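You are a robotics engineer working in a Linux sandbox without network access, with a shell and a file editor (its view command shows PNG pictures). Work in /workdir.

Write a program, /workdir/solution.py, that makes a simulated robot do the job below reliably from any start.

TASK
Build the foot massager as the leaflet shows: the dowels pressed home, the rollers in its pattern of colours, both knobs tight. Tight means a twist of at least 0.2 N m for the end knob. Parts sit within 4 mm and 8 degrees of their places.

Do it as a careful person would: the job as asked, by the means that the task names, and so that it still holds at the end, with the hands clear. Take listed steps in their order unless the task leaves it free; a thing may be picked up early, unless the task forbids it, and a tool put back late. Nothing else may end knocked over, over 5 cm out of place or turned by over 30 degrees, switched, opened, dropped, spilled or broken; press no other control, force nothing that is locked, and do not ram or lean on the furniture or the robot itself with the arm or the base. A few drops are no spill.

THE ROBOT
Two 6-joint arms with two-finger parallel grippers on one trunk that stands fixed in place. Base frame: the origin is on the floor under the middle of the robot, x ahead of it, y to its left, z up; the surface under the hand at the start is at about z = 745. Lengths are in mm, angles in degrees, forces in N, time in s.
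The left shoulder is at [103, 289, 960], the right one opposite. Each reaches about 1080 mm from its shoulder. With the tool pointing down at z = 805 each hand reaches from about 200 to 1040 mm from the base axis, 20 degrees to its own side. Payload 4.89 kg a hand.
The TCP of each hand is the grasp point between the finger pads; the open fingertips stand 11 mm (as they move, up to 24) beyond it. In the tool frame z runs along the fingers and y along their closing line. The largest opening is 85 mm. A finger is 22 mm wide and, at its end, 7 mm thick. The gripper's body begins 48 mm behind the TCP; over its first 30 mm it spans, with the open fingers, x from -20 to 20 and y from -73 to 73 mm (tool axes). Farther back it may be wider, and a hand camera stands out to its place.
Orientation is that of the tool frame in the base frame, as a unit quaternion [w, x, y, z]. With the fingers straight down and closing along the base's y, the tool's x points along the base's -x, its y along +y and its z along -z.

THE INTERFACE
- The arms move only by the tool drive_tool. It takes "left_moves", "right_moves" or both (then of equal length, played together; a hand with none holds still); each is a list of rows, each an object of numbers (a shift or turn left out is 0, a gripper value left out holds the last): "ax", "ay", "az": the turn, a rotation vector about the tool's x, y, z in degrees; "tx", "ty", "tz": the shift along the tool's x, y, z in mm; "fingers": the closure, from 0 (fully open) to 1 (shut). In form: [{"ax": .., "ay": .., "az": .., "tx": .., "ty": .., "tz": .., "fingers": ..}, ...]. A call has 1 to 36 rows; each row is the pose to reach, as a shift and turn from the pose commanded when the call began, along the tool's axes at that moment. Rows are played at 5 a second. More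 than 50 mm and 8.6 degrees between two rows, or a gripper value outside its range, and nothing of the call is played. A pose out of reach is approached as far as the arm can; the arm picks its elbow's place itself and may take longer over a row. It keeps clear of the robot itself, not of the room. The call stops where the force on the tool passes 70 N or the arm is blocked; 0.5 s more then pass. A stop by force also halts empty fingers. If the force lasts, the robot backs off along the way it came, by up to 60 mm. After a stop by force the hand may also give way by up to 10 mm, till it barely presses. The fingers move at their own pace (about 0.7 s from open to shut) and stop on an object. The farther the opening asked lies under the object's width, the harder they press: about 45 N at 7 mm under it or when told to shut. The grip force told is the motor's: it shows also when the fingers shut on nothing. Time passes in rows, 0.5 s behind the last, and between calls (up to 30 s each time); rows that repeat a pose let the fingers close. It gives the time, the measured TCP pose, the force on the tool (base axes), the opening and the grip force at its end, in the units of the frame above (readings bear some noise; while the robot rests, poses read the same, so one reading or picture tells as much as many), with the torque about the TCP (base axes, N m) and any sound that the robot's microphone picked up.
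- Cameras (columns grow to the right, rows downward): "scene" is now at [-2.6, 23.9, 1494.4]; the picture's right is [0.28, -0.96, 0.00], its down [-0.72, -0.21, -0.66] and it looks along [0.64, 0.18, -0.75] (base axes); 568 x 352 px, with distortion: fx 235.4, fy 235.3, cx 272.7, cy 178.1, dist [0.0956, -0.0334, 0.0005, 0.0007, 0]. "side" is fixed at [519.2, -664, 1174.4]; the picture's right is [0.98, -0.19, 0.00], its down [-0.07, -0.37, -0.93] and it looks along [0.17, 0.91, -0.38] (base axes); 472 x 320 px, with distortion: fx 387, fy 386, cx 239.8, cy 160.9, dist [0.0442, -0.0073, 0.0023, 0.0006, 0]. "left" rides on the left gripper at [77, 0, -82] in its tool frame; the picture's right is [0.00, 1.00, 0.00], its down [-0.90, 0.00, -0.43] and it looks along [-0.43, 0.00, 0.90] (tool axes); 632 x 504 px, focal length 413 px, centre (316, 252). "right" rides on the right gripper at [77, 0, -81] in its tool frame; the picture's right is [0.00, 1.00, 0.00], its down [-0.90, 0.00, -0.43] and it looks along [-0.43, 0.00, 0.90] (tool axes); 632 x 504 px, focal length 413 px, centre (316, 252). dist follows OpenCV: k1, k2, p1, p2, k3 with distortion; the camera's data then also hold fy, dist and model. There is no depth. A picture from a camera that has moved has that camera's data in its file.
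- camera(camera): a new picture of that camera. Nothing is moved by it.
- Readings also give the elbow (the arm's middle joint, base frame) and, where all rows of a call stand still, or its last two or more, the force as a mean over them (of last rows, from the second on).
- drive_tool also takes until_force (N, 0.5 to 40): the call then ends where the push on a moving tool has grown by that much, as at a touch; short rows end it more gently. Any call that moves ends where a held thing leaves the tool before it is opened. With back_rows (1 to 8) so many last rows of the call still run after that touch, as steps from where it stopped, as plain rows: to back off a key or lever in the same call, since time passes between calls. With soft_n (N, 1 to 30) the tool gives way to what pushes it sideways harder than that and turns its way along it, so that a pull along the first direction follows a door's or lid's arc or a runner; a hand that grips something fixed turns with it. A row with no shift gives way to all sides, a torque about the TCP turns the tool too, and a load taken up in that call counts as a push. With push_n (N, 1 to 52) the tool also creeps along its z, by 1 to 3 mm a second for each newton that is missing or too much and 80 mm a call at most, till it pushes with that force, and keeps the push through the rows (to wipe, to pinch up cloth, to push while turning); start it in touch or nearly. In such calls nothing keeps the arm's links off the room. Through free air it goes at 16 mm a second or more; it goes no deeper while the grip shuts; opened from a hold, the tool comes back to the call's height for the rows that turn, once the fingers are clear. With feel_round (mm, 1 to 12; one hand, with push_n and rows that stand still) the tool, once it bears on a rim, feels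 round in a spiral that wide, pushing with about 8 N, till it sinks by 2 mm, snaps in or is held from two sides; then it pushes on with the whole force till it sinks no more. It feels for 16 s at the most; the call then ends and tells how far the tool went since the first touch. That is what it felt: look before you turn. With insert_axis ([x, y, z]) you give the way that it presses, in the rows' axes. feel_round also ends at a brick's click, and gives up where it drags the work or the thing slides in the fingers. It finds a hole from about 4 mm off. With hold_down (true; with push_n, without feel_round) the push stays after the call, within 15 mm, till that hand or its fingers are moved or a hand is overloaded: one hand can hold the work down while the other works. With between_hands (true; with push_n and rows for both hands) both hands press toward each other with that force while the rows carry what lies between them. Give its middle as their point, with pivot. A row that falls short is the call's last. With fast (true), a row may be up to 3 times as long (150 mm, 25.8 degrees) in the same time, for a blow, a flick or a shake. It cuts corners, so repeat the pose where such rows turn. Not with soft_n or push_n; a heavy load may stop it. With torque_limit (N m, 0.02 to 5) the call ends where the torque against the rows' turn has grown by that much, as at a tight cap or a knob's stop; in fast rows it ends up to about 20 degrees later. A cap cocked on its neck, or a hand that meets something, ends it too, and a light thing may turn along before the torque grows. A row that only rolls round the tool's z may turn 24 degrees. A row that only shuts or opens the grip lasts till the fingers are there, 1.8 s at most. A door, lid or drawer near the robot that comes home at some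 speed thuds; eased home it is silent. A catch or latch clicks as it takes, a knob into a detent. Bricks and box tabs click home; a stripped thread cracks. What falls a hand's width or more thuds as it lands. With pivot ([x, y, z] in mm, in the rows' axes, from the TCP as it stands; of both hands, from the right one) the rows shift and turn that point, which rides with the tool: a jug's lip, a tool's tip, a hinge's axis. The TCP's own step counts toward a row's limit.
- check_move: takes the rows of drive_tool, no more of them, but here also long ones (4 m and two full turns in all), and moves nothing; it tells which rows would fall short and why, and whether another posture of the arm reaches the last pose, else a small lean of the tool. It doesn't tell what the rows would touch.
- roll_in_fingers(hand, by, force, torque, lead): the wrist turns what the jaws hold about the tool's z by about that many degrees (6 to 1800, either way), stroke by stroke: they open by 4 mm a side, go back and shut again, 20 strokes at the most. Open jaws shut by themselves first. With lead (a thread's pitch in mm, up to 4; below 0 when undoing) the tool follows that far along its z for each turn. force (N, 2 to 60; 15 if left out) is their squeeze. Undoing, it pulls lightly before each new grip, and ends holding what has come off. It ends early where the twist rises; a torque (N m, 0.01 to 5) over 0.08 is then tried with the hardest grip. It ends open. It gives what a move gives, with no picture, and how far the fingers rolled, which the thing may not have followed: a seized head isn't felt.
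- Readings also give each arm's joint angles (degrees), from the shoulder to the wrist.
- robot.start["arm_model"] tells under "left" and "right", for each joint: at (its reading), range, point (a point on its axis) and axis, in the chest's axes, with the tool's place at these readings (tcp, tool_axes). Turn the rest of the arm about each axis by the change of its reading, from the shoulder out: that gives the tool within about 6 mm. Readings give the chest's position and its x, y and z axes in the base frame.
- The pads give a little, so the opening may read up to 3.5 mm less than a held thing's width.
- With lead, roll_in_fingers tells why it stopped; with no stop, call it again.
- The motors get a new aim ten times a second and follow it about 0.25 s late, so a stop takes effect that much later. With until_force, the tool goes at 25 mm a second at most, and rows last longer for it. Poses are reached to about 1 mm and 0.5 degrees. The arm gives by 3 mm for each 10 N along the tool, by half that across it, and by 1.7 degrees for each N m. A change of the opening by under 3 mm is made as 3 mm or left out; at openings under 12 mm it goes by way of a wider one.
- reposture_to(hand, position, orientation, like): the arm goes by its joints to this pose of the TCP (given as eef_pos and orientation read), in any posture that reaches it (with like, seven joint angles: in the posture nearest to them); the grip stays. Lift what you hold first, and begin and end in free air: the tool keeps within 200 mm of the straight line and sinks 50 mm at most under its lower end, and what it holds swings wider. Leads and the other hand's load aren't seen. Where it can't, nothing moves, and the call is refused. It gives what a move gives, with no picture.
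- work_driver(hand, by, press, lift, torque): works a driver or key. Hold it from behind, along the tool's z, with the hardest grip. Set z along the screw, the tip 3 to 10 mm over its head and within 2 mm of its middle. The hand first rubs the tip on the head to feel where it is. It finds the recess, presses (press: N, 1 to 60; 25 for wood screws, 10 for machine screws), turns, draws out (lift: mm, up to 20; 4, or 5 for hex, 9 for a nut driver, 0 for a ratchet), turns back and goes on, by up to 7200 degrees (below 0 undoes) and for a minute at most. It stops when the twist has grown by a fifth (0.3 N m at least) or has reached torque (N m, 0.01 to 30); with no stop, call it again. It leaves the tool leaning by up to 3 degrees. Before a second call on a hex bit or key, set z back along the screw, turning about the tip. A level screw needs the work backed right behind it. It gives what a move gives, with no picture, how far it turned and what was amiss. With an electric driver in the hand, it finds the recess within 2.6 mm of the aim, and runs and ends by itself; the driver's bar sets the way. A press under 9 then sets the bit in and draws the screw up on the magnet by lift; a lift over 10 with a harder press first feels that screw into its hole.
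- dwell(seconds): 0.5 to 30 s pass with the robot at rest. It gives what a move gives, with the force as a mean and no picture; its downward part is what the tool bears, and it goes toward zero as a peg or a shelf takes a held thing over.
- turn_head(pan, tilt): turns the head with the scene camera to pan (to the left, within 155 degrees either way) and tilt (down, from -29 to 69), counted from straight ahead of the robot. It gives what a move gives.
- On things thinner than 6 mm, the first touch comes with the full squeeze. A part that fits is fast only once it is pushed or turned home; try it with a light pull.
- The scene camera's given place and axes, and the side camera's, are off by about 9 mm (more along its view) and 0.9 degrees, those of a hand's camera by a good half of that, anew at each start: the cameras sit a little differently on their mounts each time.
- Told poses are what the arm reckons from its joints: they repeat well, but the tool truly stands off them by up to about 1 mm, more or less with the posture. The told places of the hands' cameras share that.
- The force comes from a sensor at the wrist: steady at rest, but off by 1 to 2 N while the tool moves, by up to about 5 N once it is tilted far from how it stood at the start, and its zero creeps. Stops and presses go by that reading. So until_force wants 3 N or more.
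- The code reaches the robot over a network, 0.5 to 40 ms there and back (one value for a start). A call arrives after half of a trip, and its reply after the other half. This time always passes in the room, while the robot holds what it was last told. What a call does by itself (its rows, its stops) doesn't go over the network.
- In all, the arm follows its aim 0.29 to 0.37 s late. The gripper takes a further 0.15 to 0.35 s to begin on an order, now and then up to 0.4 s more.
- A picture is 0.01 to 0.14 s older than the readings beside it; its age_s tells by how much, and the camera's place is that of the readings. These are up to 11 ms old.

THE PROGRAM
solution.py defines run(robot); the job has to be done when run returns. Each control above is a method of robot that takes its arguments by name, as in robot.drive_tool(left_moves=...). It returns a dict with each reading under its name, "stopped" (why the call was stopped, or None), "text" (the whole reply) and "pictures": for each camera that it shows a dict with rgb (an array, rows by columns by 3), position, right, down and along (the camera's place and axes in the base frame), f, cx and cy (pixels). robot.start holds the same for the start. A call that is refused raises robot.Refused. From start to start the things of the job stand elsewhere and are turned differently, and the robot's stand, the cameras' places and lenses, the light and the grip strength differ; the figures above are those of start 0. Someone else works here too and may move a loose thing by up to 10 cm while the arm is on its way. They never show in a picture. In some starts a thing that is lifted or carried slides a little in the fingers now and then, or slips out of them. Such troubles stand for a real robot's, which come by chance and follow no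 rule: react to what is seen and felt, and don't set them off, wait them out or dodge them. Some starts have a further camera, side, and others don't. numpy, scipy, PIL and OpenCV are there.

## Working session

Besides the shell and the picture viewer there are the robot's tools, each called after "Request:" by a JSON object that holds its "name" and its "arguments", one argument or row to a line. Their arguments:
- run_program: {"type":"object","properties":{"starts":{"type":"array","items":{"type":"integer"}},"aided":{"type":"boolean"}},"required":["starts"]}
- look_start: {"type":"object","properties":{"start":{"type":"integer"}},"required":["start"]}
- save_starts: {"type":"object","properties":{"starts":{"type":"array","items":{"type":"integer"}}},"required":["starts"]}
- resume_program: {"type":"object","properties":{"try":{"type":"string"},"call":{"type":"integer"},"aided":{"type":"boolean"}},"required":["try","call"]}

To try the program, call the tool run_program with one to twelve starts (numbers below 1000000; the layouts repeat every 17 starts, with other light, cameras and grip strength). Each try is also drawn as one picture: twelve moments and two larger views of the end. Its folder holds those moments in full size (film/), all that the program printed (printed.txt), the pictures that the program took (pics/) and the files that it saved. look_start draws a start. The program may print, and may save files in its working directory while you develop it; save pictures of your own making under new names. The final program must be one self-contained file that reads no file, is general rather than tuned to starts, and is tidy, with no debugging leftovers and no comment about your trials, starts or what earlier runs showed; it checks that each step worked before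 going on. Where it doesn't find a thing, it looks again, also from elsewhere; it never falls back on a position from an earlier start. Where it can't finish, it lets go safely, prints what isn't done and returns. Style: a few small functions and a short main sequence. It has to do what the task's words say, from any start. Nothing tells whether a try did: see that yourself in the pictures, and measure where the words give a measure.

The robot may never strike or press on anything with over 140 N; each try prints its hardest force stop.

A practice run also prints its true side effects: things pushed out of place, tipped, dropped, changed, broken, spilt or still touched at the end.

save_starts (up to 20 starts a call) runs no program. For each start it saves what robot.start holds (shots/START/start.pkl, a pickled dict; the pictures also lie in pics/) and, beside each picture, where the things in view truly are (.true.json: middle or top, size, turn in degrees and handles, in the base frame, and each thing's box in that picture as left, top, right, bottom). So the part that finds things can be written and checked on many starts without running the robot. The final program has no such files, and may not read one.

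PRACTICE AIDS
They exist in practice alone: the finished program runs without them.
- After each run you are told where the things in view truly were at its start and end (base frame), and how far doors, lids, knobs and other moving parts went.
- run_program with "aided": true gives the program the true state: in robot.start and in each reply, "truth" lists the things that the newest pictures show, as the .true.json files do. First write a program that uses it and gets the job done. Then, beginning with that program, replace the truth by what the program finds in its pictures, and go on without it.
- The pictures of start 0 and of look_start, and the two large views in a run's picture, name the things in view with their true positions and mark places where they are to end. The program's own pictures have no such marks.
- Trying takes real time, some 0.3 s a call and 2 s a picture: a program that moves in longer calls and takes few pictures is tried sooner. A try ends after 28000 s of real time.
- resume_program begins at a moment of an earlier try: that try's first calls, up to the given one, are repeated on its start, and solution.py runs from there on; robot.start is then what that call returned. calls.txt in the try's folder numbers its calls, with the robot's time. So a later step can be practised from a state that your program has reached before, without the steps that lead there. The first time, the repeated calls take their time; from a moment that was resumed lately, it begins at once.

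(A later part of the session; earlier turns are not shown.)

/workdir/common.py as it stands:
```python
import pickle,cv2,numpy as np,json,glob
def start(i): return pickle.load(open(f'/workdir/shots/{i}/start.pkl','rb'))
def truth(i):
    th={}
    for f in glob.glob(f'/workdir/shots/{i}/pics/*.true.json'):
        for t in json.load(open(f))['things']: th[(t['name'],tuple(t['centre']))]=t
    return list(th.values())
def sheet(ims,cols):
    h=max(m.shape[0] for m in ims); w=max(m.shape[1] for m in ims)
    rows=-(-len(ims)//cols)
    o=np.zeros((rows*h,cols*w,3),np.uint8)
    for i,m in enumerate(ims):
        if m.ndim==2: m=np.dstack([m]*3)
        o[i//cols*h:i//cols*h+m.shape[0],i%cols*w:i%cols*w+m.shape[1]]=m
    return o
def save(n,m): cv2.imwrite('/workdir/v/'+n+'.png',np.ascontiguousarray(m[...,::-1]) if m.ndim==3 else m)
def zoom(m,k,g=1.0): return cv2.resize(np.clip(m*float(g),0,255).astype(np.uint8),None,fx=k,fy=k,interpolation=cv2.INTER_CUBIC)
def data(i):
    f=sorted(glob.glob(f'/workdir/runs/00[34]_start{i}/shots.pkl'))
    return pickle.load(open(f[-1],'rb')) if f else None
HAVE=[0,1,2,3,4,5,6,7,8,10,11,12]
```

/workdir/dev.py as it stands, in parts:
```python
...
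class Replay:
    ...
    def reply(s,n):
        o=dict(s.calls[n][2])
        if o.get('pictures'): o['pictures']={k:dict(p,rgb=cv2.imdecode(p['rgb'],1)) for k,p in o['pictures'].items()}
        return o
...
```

```bash
cd /workdir && cat exp5.py && head -c 3500 runs/009_start0/log.txt; python3 - <<'E'
from dev import *
r=Replay('010_start1/')
for n in (0,2,3):
    o=r.reply(n); print(r.calls[n][0],{k:(v if k not in('pictures','truth','text') else '...') for k,v in o.items()})
print(r.reply(3)['text'][:1500])
E
```

```text
def run(robot):
    L=Arm(robot,'left')
    shots=[]; log=open('log.txt','w')
    def say(tag,o):
        L.read(o)
        print(tag,L.p,'roll',o['left_joint angles'][-1],'F',L.F,'M',o['left_moment'],'gap',L.gap,(o['stopped'] or '')[:60],o.get('heard') or '',file=log,flush=True); return o
    def snap(tag):
        shots.append(dict(L.snap(),tag=tag)); print('   frame',[(t['centre'],t['yaw']) for t in shots[-1]['truth'] if 'frame' in t['name']],file=log)
    def roll(tag,by,step=24,f=None,**kw):
        n=math.ceil(abs(by)/step); rows=[dict(az=by*(k+1)/n) for k in range(n)]
        return say(tag,robot.drive_tool(left_moves=rows,**kw))
    def grip(f): L.read(robot.drive_tool(left_moves=[{'fingers':f}]*2))
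    def regrip(z):
        grip(.52); by=L.o['left_joint angles'][-1]-165; n=math.ceil(abs(by)/24)
        L.read(robot.drive_tool(left_moves=[dict(az=by*(k+1)/n) for k in range(n)]))
        L.yaw=azimuth(-L.R[:,0]); L.go([678.8,246.3,z]); grip(1)
    o=roll('first',250,push_n=4,torque_limit=.1)
    for k in range(14):
        regrip(L.p[2]); z=L.p[2]
        o=roll('turn from %.1f'%z,330,push_n=4,torque_limit=.1); 
        if k%3==0: snap('t')
        if o['stopped']: break
    snap('seated')
    regrip(L.p[2])
    say('push',robot.drive_tool(left_moves=[{}]*8,push_n=12))
    for k in range(16):
        o=roll('tight',3,step=1.5,push_n=12)
        if k%2: snap('tight')
    say('dwell',robot.dwell(seconds=1))
    for k in range(16):
        o=roll('undo',-3,step=1.5,push_n=12)
    snap('undone')
    pickle.dump(shots,open('shots.pkl','wb'))
first [679.4 247.  936.4] roll -156.3 F [1.1 1.7 3.5] M [-0.24, -0.17, 0.03] gap 28.7  
turn from 936.8 [679.4 246.1 936.1] roll -164.7 F [0.9 0.9 4. ] M [-0.01, 0.01, 0.02] gap 28.7  
   frame [([679.0, 165.0, 827.0], -90.0)]
turn from 935.9 [679.  245.8 934.8] roll -165.0 F [ 0.2 -1.3  4. ] M [0.04, 0.05, 0.01] gap 28.7  
turn from 934.5 [678.7 245.5 933.5] roll -165.1 F [ 0.5 -1.9  3.7] M [0.05, 0.04, 0.01] gap 28.4  
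turn from 933.9 [678.7 246.4 932.6] roll -164.8 F [-1.2  0.5  4. ] M [0.0, 0.09, 0.05] gap 28.7  
   frame [([681.0, 166.0, 827.0], -89.0)]
turn from 932.4 [678.5 246.  931.3] roll -165.1 F [-0.3 -1.5  4. ] M [0.04, 0.08, 0.0] gap 28.7  
turn from 931.3 [678.9 245.5 930.4] roll -119.0 F [-0.1  0.  -0.3] M [0.01, -0.04, -0.07] gap 28.4 stopped in row 14 (left hand): the torque grew by the amount 
   frame [([685.0, 166.0, 827.0], -86.0)]
push [679.3 246.5 930.5] roll 164.8 F [-1.   0.4 11.8] M [0.03, 0.04, -0.07] gap 28.7  
tight [679.5 246.5 930.5] roll 162.7 F [-3.   0.3 11.7] M [-0.13, 0.04, 0.35] gap 28.7  
tight [679.4 246.5 930.4] roll 159.6 F [-2.3 -0.5 12.4] M [-0.01, 0.08, 0.37] gap 28.7  
   frame [([685.0, 166.0, 827.0], -86.0)]
tight [679.6 246.4 930.1] roll 156.6 F [-2.4 -0.2 12. ] M [-0.07, 0.02, 0.31] gap 28.7  
tight [679.5 246.3 929.7] roll 153.3 F [ 0.1  0.7 11.2] M [-0.03, 0.04, 0.26] gap 28.7  
   frame [([685.0, 166.0, 827.0], -86.0)]
tight [679.5 246.3 929.4] roll 150.2 F [-0.5  0.8 11. ] M [-0.04, -0.02, 0.19] gap 28.7  
tight [679.6 246.2 929.2] roll 147.5 F [-0.5  0.9 11.6] M [-0.07, -0.03, 0.38] gap 28.4  
   frame [([685.0, 166.0, 827.0], -86.0)]
tight [679.7 246.3 929.2] roll 144.8 F [-0.3  0.5 11.6] M [0.0, 0.04, 0.42] gap 28.4  
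tight [679.4 246.2 929.1] roll 141.5 F [-0.2 -2.2 12.5] M [0.02, 0.07, 0.26] gap 28.4  
   frame [([683.0, 166.0, 827.0], -87.0)]
tight [679.6 246.6 929.1] roll 138.9 F [-2.9  0.8 12.5] M [-0.01, 0.13, 0.47] gap 28.4  
tight [679.3 246.7 928.9] roll 135.8 F [-1.7  0.2 12. ] M [0.04, 0.17, 0.46] gap 28.4  
   frame [([679.0, 166.0, 827.0], -90.0)]
tight [679.6 247.1 928.9] roll 133.0 F [-1.1  0.3 12. ] M [0.07, 0.15, 0.44] gap 28.4  
tight [679.4 246.8 928.8] roll 129.6 F [-1.   0.1 12.1] M [-0.16, 0.17, 0.47] gap 28.4  
   frame [([674.0, 167.0, 827.0], -93.0)]
tight [679.2 247.  928.8] roll 126.8 F [-0.3  0.8 11.8] M [0.03, 0.17, 0.49] gap 28.4  
tight [679.6 246.7 928.7] roll 123.7 F [ 0.   0.2 11.6] M [0.09, 0.12, 0.4] gap 28.4  
   frame [([667.0, 167.0, 827.0], -99.0)]
tight [679.4 246.9 928.7] roll 120.8 F [-2.1  0.5 14.2] M [-0.07, 0.19, 0.49] gap 28.4  
tight [679.7 246.8 928.7] roll 118.1 F [ 0.4  1.9 11.2] M [-0.06, 0.08, 0.59] gap 28.7  
   frame [([660.0, 169.0, 827.0], -104.0)]
dwell [679.5 246.9 928.7] roll 117.7 F [-0.1  0.4 11.5] M [-0.03, 0.14, 0.41] gap 28.7  
undo [679.6 246.8 928.5] roll 119.4 F [ 0.   1.1 11.3] M [0.01, -0.04, -0.29] gap 28.4  
undo [679.6 246.7 928.4] roll 122.1 F [-0.1  0.7 13.2] M [0.07, 0.05, -0.44] gap 28.4  
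undo [680.  246.7 928.3] roll 124.7 F [ 0.5  0.8 13.8] M [0.03, -0.05, -0.52] gap 28.4  
undo [680.4 246.6 928.1] roll 127.8 F [ 0.4  0.9 11.6] M [0.12, -0.1, -0.5] gap 28.4  
undo [680.7 246.6 928.1] roll 131.1 F [-0.1  1.3 12.4] M [-0.07, -0.08, -0.4] gap 28.4  
undo [680.5 246.7 928.1] roll 134.1 F [ 2.9  1.9 10.4] M [-0.07, -0.1, -0.35] gap 28.4  
undo [680.2 246.8 928.1] roll 137.3 F [ 2.1  1.7 11.5] M [-0.08, 0.18, -0.36] gap 28.4  
undo [680.5 246.7 928.1] roll 140.6 F [ 2.4  1.7 12.1] M [0.34, -0.15, -0.18] gap drive_tool {'stopped': None, 'text': '...', 't': 3.8, 'left_eef_pos': [473.0, -33.3, 1103.0], 'left_orientation': [0.0, 0.0, 1.0, 0.0], 'left_force': [-0.1, 0.6, 0.6], 'left_moment': [-0.08, 0.01, 0.01], 'left_finger_gap': 85.1, 'left_grasp_force': 0.1, 'left_joint angles': [35.0, 14.6, 0.0, 79.2, 93.9, 90.0, 35.1], 'left_elbow': [144.0, 352.9, 1370.9], 'right_eef_pos': [153.2, -746.2, 1099.7], 'right_orientation': [0.002, 0.603, 0.798, 0.001], 'right_force': [-0.2, 0.5, -0.6], 'right_moment': [-0.05, -0.01, 0.02], 'right_finger_gap': 85.1, 'right_grasp_force': 0.0, 'right_joint angles': [-97.5, -25.2, 0.0, 115.6, 90.4, 89.7, -23.3], 'right_elbow': [90.8, -242.1, 1345.2], "right joints allow a turn about the tool's z of": [190.0, -150.0], 'chest position': [0.0, 0.0, 959.9], 'chest axes': [[1.0, -0.0001, 0.0], [0.0001, 1.0, 0.0], [0.0, 0.0, 1.0]], 'head pan, tilt': [-41.0, 46.2], 'truth': '...', 'pictures': '...'}
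camera {'stopped': None, 'text': '...', 'taken': '', 'truth': '...', 'pictures': '...'}
drive_tool {'stopped': None, 'text': '...', 't': 7.9, 'left_eef_pos': [732.6, -43.0, 1080.9], 'left_orientation': [0.06, 0.376, 0.924, -0.022], 'left_force': [0.3, 0.2, 0.8], 'left_moment': [-0.03, 0.06, 0.02], 'left_finger_gap': 85.1, 'left_grasp_force': 0.0, 'left_joint angles': [24.4, 42.0, 0.0, 43.1, 92.1, 87.7, -19.7], 'left_elbow': [315.9, 295.9, 1276.1], 'right_eef_pos': [153.1, -746.3, 1099.7], 'right_orientation': [0.002, 0.603, 0.798, 0.001], 'right_force': [0.4, 0.3, 0.1], 'right_moment': [-0.04, 0.07, 0.01], 'right_finger_gap': 85.1, 'right_grasp_force': 0.0, 'right_joint angles': [-97.5, -25.2, 0.0, 115.6, 90.4, 89.8, -23.4], 'right_elbow': [90.8, -242.1, 1345.2], "left joints allow a turn about the tool's z of": [150.0, -190.0], 'chest position': [0.0, 0.0, 959.9], 'chest axes': [[1.0, 0.0, 0.0], [0.0, 1.0, 0.0], [0.0, 0.0, 1.0]], 'head pan, tilt': [-41.0, 46.2], 'truth': '...', 'pictures': '...'}
t: 7.9
left_eef_pos: [732.6, -43.0, 1080.9]
left_orientation: [0.06, 0.376, 0.924, -0.022]
left_force: [0.3, 0.2, 0.8]
left_moment: [-0.03, 0.06, 0.02]
left_finger_gap: 85.1
left_grasp_force: 0.0
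left_joint angles: [24.4, 42.0, 0.0, 43.1, 92.1, 87.7, -19.7]
left_elbow: [315.9, 295.9, 1276.1]
right_eef_pos: [153.1, -746.3, 1099.7]
right_orientation: [0.002, 0.603, 0.798, 0.001]
right_force: [0.4, 0.3, 0.1]
right_moment: [-0.04, 0.07, 0.01]
right_finger_gap: 85.1
right_grasp_force: 0.0
right_joint angles: [-97.5, -25.2, 0.0, 115.6, 90.4, 89.8, -23.4]
right_elbow: [90.8, -242.1, 1345.2]
left joints allow a turn about the tool's z of: [150.0, -190.0]
chest position: [0.0, 0.0, 959.9]
chest axes: [[1.0, 0.0, 0.0], [0.0, 1.0, 0.0], [0.0, 0.0, 1.0]]
head pan, tilt: [-41.0, 46.2]
```

```bash
cd /workdir && cat exp3.py && cut -c1-230 runs/006_start0/printed.txt | head -50; ls runs/006_start0
```

```text
def run(robot):
    L,Rr=Arm(robot,'left'),Arm(robot,'right')
    shots=[]; log=open('log.txt','w')
    def say(tag,o):
        extra=[l for l in o['text'].split('\n') if not l.startswith(('left_','right','chest','head','left joints','t:'))]
        print(tag,'t',o['t'],L.p,'F',L.F,'M',o['left_moment'],'gap',L.gap,o['left_grasp_force'],o['stopped'],extra,file=log,flush=True)
    def go(tag,*a,**k):
        o=L.go(*a,**k); say(tag,o); return o
    def snap(tag): shots.append(dict(L.snap(),tag=tag))
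    def still(tag,n,**k):
        o=robot.drive_tool(left_moves=[{}]*n,**k); L.read(o); say(tag,o); return o
    Rr.go([560,-45,1090]); Rr.go([400,-480,1100])
    for k,(d,h) in enumerate((((811,-19.5),(680,192)),((811,-75.5),(680,138)))):
        tilt=(0,-15)[k]; yaw=(0,-20)[k]
        L.go([*d,980],yaw,tilt,f=.55); snap('dowel_above')
        go('down',[*d,888],until_force=6); go('grip',L.p,f=1,hold=5); snap('dowel_gripped')
        go('lift',[*d,960],step=15); snap('dowel_held')
        L.go([*h,1000],(90,-20)[k]); L.go([*h,915]); go('fine',[*h,915]); snap('dowel_over')
        go('touch',[*h,885],until_force=4,step=5)
        o=still('push15',8,push_n=15,feel_round=3)
        o=still('push30',8,push_n=30); o=still('push45',8,push_n=45);  o=still('push52',8,push_n=52); snap('dowel_in')
        go('open',L.p,f=.6,hold=4); L.go(L.p+UP*100); snap('after')
    todo=[((608,498),30,192,0),((513,244),30,138,0),((588,334),30,192,1.5),((639,-114),30,138,2.5),((554,96),40,246,0),((675,421),40,84,2)]
    for (xy,hh,y,err) in todo:
        L.go([*L.p[:2],1000],tilt=0); L.go([*xy,1000],0,0,f=.3); L.go([*xy,860]); snap('roller_above')
        L.go([*xy,745+hh+4]); go('grip',L.p,f=1,hold=5); snap('roller_gripped'); L.go([*xy,990]); snap('roller_held')
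        top=893 if hh==30 else 909
        L.go([680,y+60,990],90); snap('roller_frame'); L.go([680,y+err,top+hh+12]); go('over',[680,y+err,top+hh+12]); snap('roller_over')
        go('thread err %s'%err,[680,y+err,top-42],until_force=4,step=10); snap('roller_down')
        go('open',L.p,f=.4,hold=4); L.go([*L.p[:2],1000]); snap('after')
    pickle.dump(shots,open('shots.pkl','wb'))
calls.txt
film
film.png
log.txt
pics
printed.txt
shots.pkl
solution.py
```

```bash
cd /workdir && cut -c1-150 runs/006_start0/log.txt | head -22; grep -o "heard[^]]*" runs/006_start0/log.txt
```

```text
down t 13.0 [811.6 -20.1 888. ] F [-0.2 -0.1  0. ] M [0.01, -0.02, 0.0] gap 38.3 0.0 None []
grip t 14.9 [812.  -20.1 888.3] F [ 0.  -0.7  0.7] M [-0.05, 0.01, 0.01] gap 11.6 45.1 None []
lift t 16.8 [810.9 -19.1 959.7] F [ 0.4  0.  -0.6] M [-0.02, 0.02, -0.02] gap 11.6 45.1 None []
fine t 22.8 [680.2 192.3 915.5] F [ 0.  -0.2 -0.3] M [0.01, -0.02, 0.0] gap 11.6 44.9 None []
touch t 24.5 [680.9 191.6 900. ] F [ 0.1 -0.1  0.8] M [0.0, -0.01, -0.01] gap 11.6 44.7 stopped in row 6 (left hand): the force on the tool changed by
push15 t 41.8 [681.5 189.1 899.6] F [-0.5  1.6  7.8] M [0.13, 0.11, 0.0] gap 11.6 44.4 None ['the left tool went since the first touch: [0.7, -2.7, -0
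push30 t 44.1 [682.4 188.  896.5] F [-2.6  0.6 25. ] M [0.06, 0.35, -0.01] gap 11.6 45.1 None []
push45 t 46.4 [682.3 188.  870.1] F [-3.8  0.2 27.6] M [0.0, 0.37, 0.01] gap 11.6 45.2 None []
push52 t 48.7 [682.9 188.1 858.1] F [-8.5  1.7 51.6] M [-0.02, 0.83, -0.02] gap 11.6 44.7 None []
open t 51.3 [686.5 187.4 857.8] F [-0.4  0.6 47.6] M [-0.07, 0.01, 0.01] gap 34.3 0.1 None []
down t 61.4 [811.3 -75.3 888.3] F [0.3 0.3 0.3] M [-0.06, 0.05, -0.01] gap 38.3 0.1 None []
grip t 63.2 [811.  -75.4 888.3] F [0.5 0.2 0.7] M [0.08, 0.04, 0.01] gap 11.6 44.9 None []
lift t 65.2 [810.9 -75.5 959.5] F [ 0.5 -0.2  0. ] M [0.0, 0.05, -0.01] gap 11.6 44.7 None []
fine t 70.1 [680.1 137.9 915.2] F [ 0.5 -0.3  0.2] M [0.03, 0.07, -0.02] gap 11.6 44.6 None []
touch t 72.0 [680.6 137.8 897.2] F [ 0.9  0.1 -1.7] M [-0.08, 0.01, -0.05] gap 11.6 45.0 stopped in row 6 (left hand): the force on the tool changed b
push15 t 89.3 [682.4 139.2 893. ] F [ 0.1 -0.5  8.9] M [0.04, 0.05, -0.09] gap 11.6 44.4 None ['the left tool went since the first touch: [1.4, 1.3, -
push30 t 91.6 [686.9 137.7 888.4] F [-1.1 -0.4 28.2] M [-0.06, 0.27, -0.02] gap 11.6 44.8 None ['heard: snap']
push45 t 93.9 [689.7 136.4 880.7] F [-4.3  0.9 39.2] M [-0.09, 0.12, -0.01] gap 11.6 44.6 None []
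push52 t 96.2 [696.  134.6 853.8] F [-7.6  2.6 39.9] M [-0.1, 0.33, -0.1] gap 11.6 44.6 None []
open t 98.8 [697.3 136.2 847.4] F [-1.1  5.4 27.5] M [-0.3, 0.21, -0.1] gap 33.7 0.2 None []
grip t 110.3 [607.5 498.7 778.8] F [-0.3 -0.1 -0.2] M [0.01, -0.03, 0.0] gap 37.6 44.7 None []
over t 118.5 [680.6 192.1 935.1] F [-0.1  0.  -0.5] M [-0.01, -0.02, -0.02] gap 37.6 44.3 None []
heard: snap'
```

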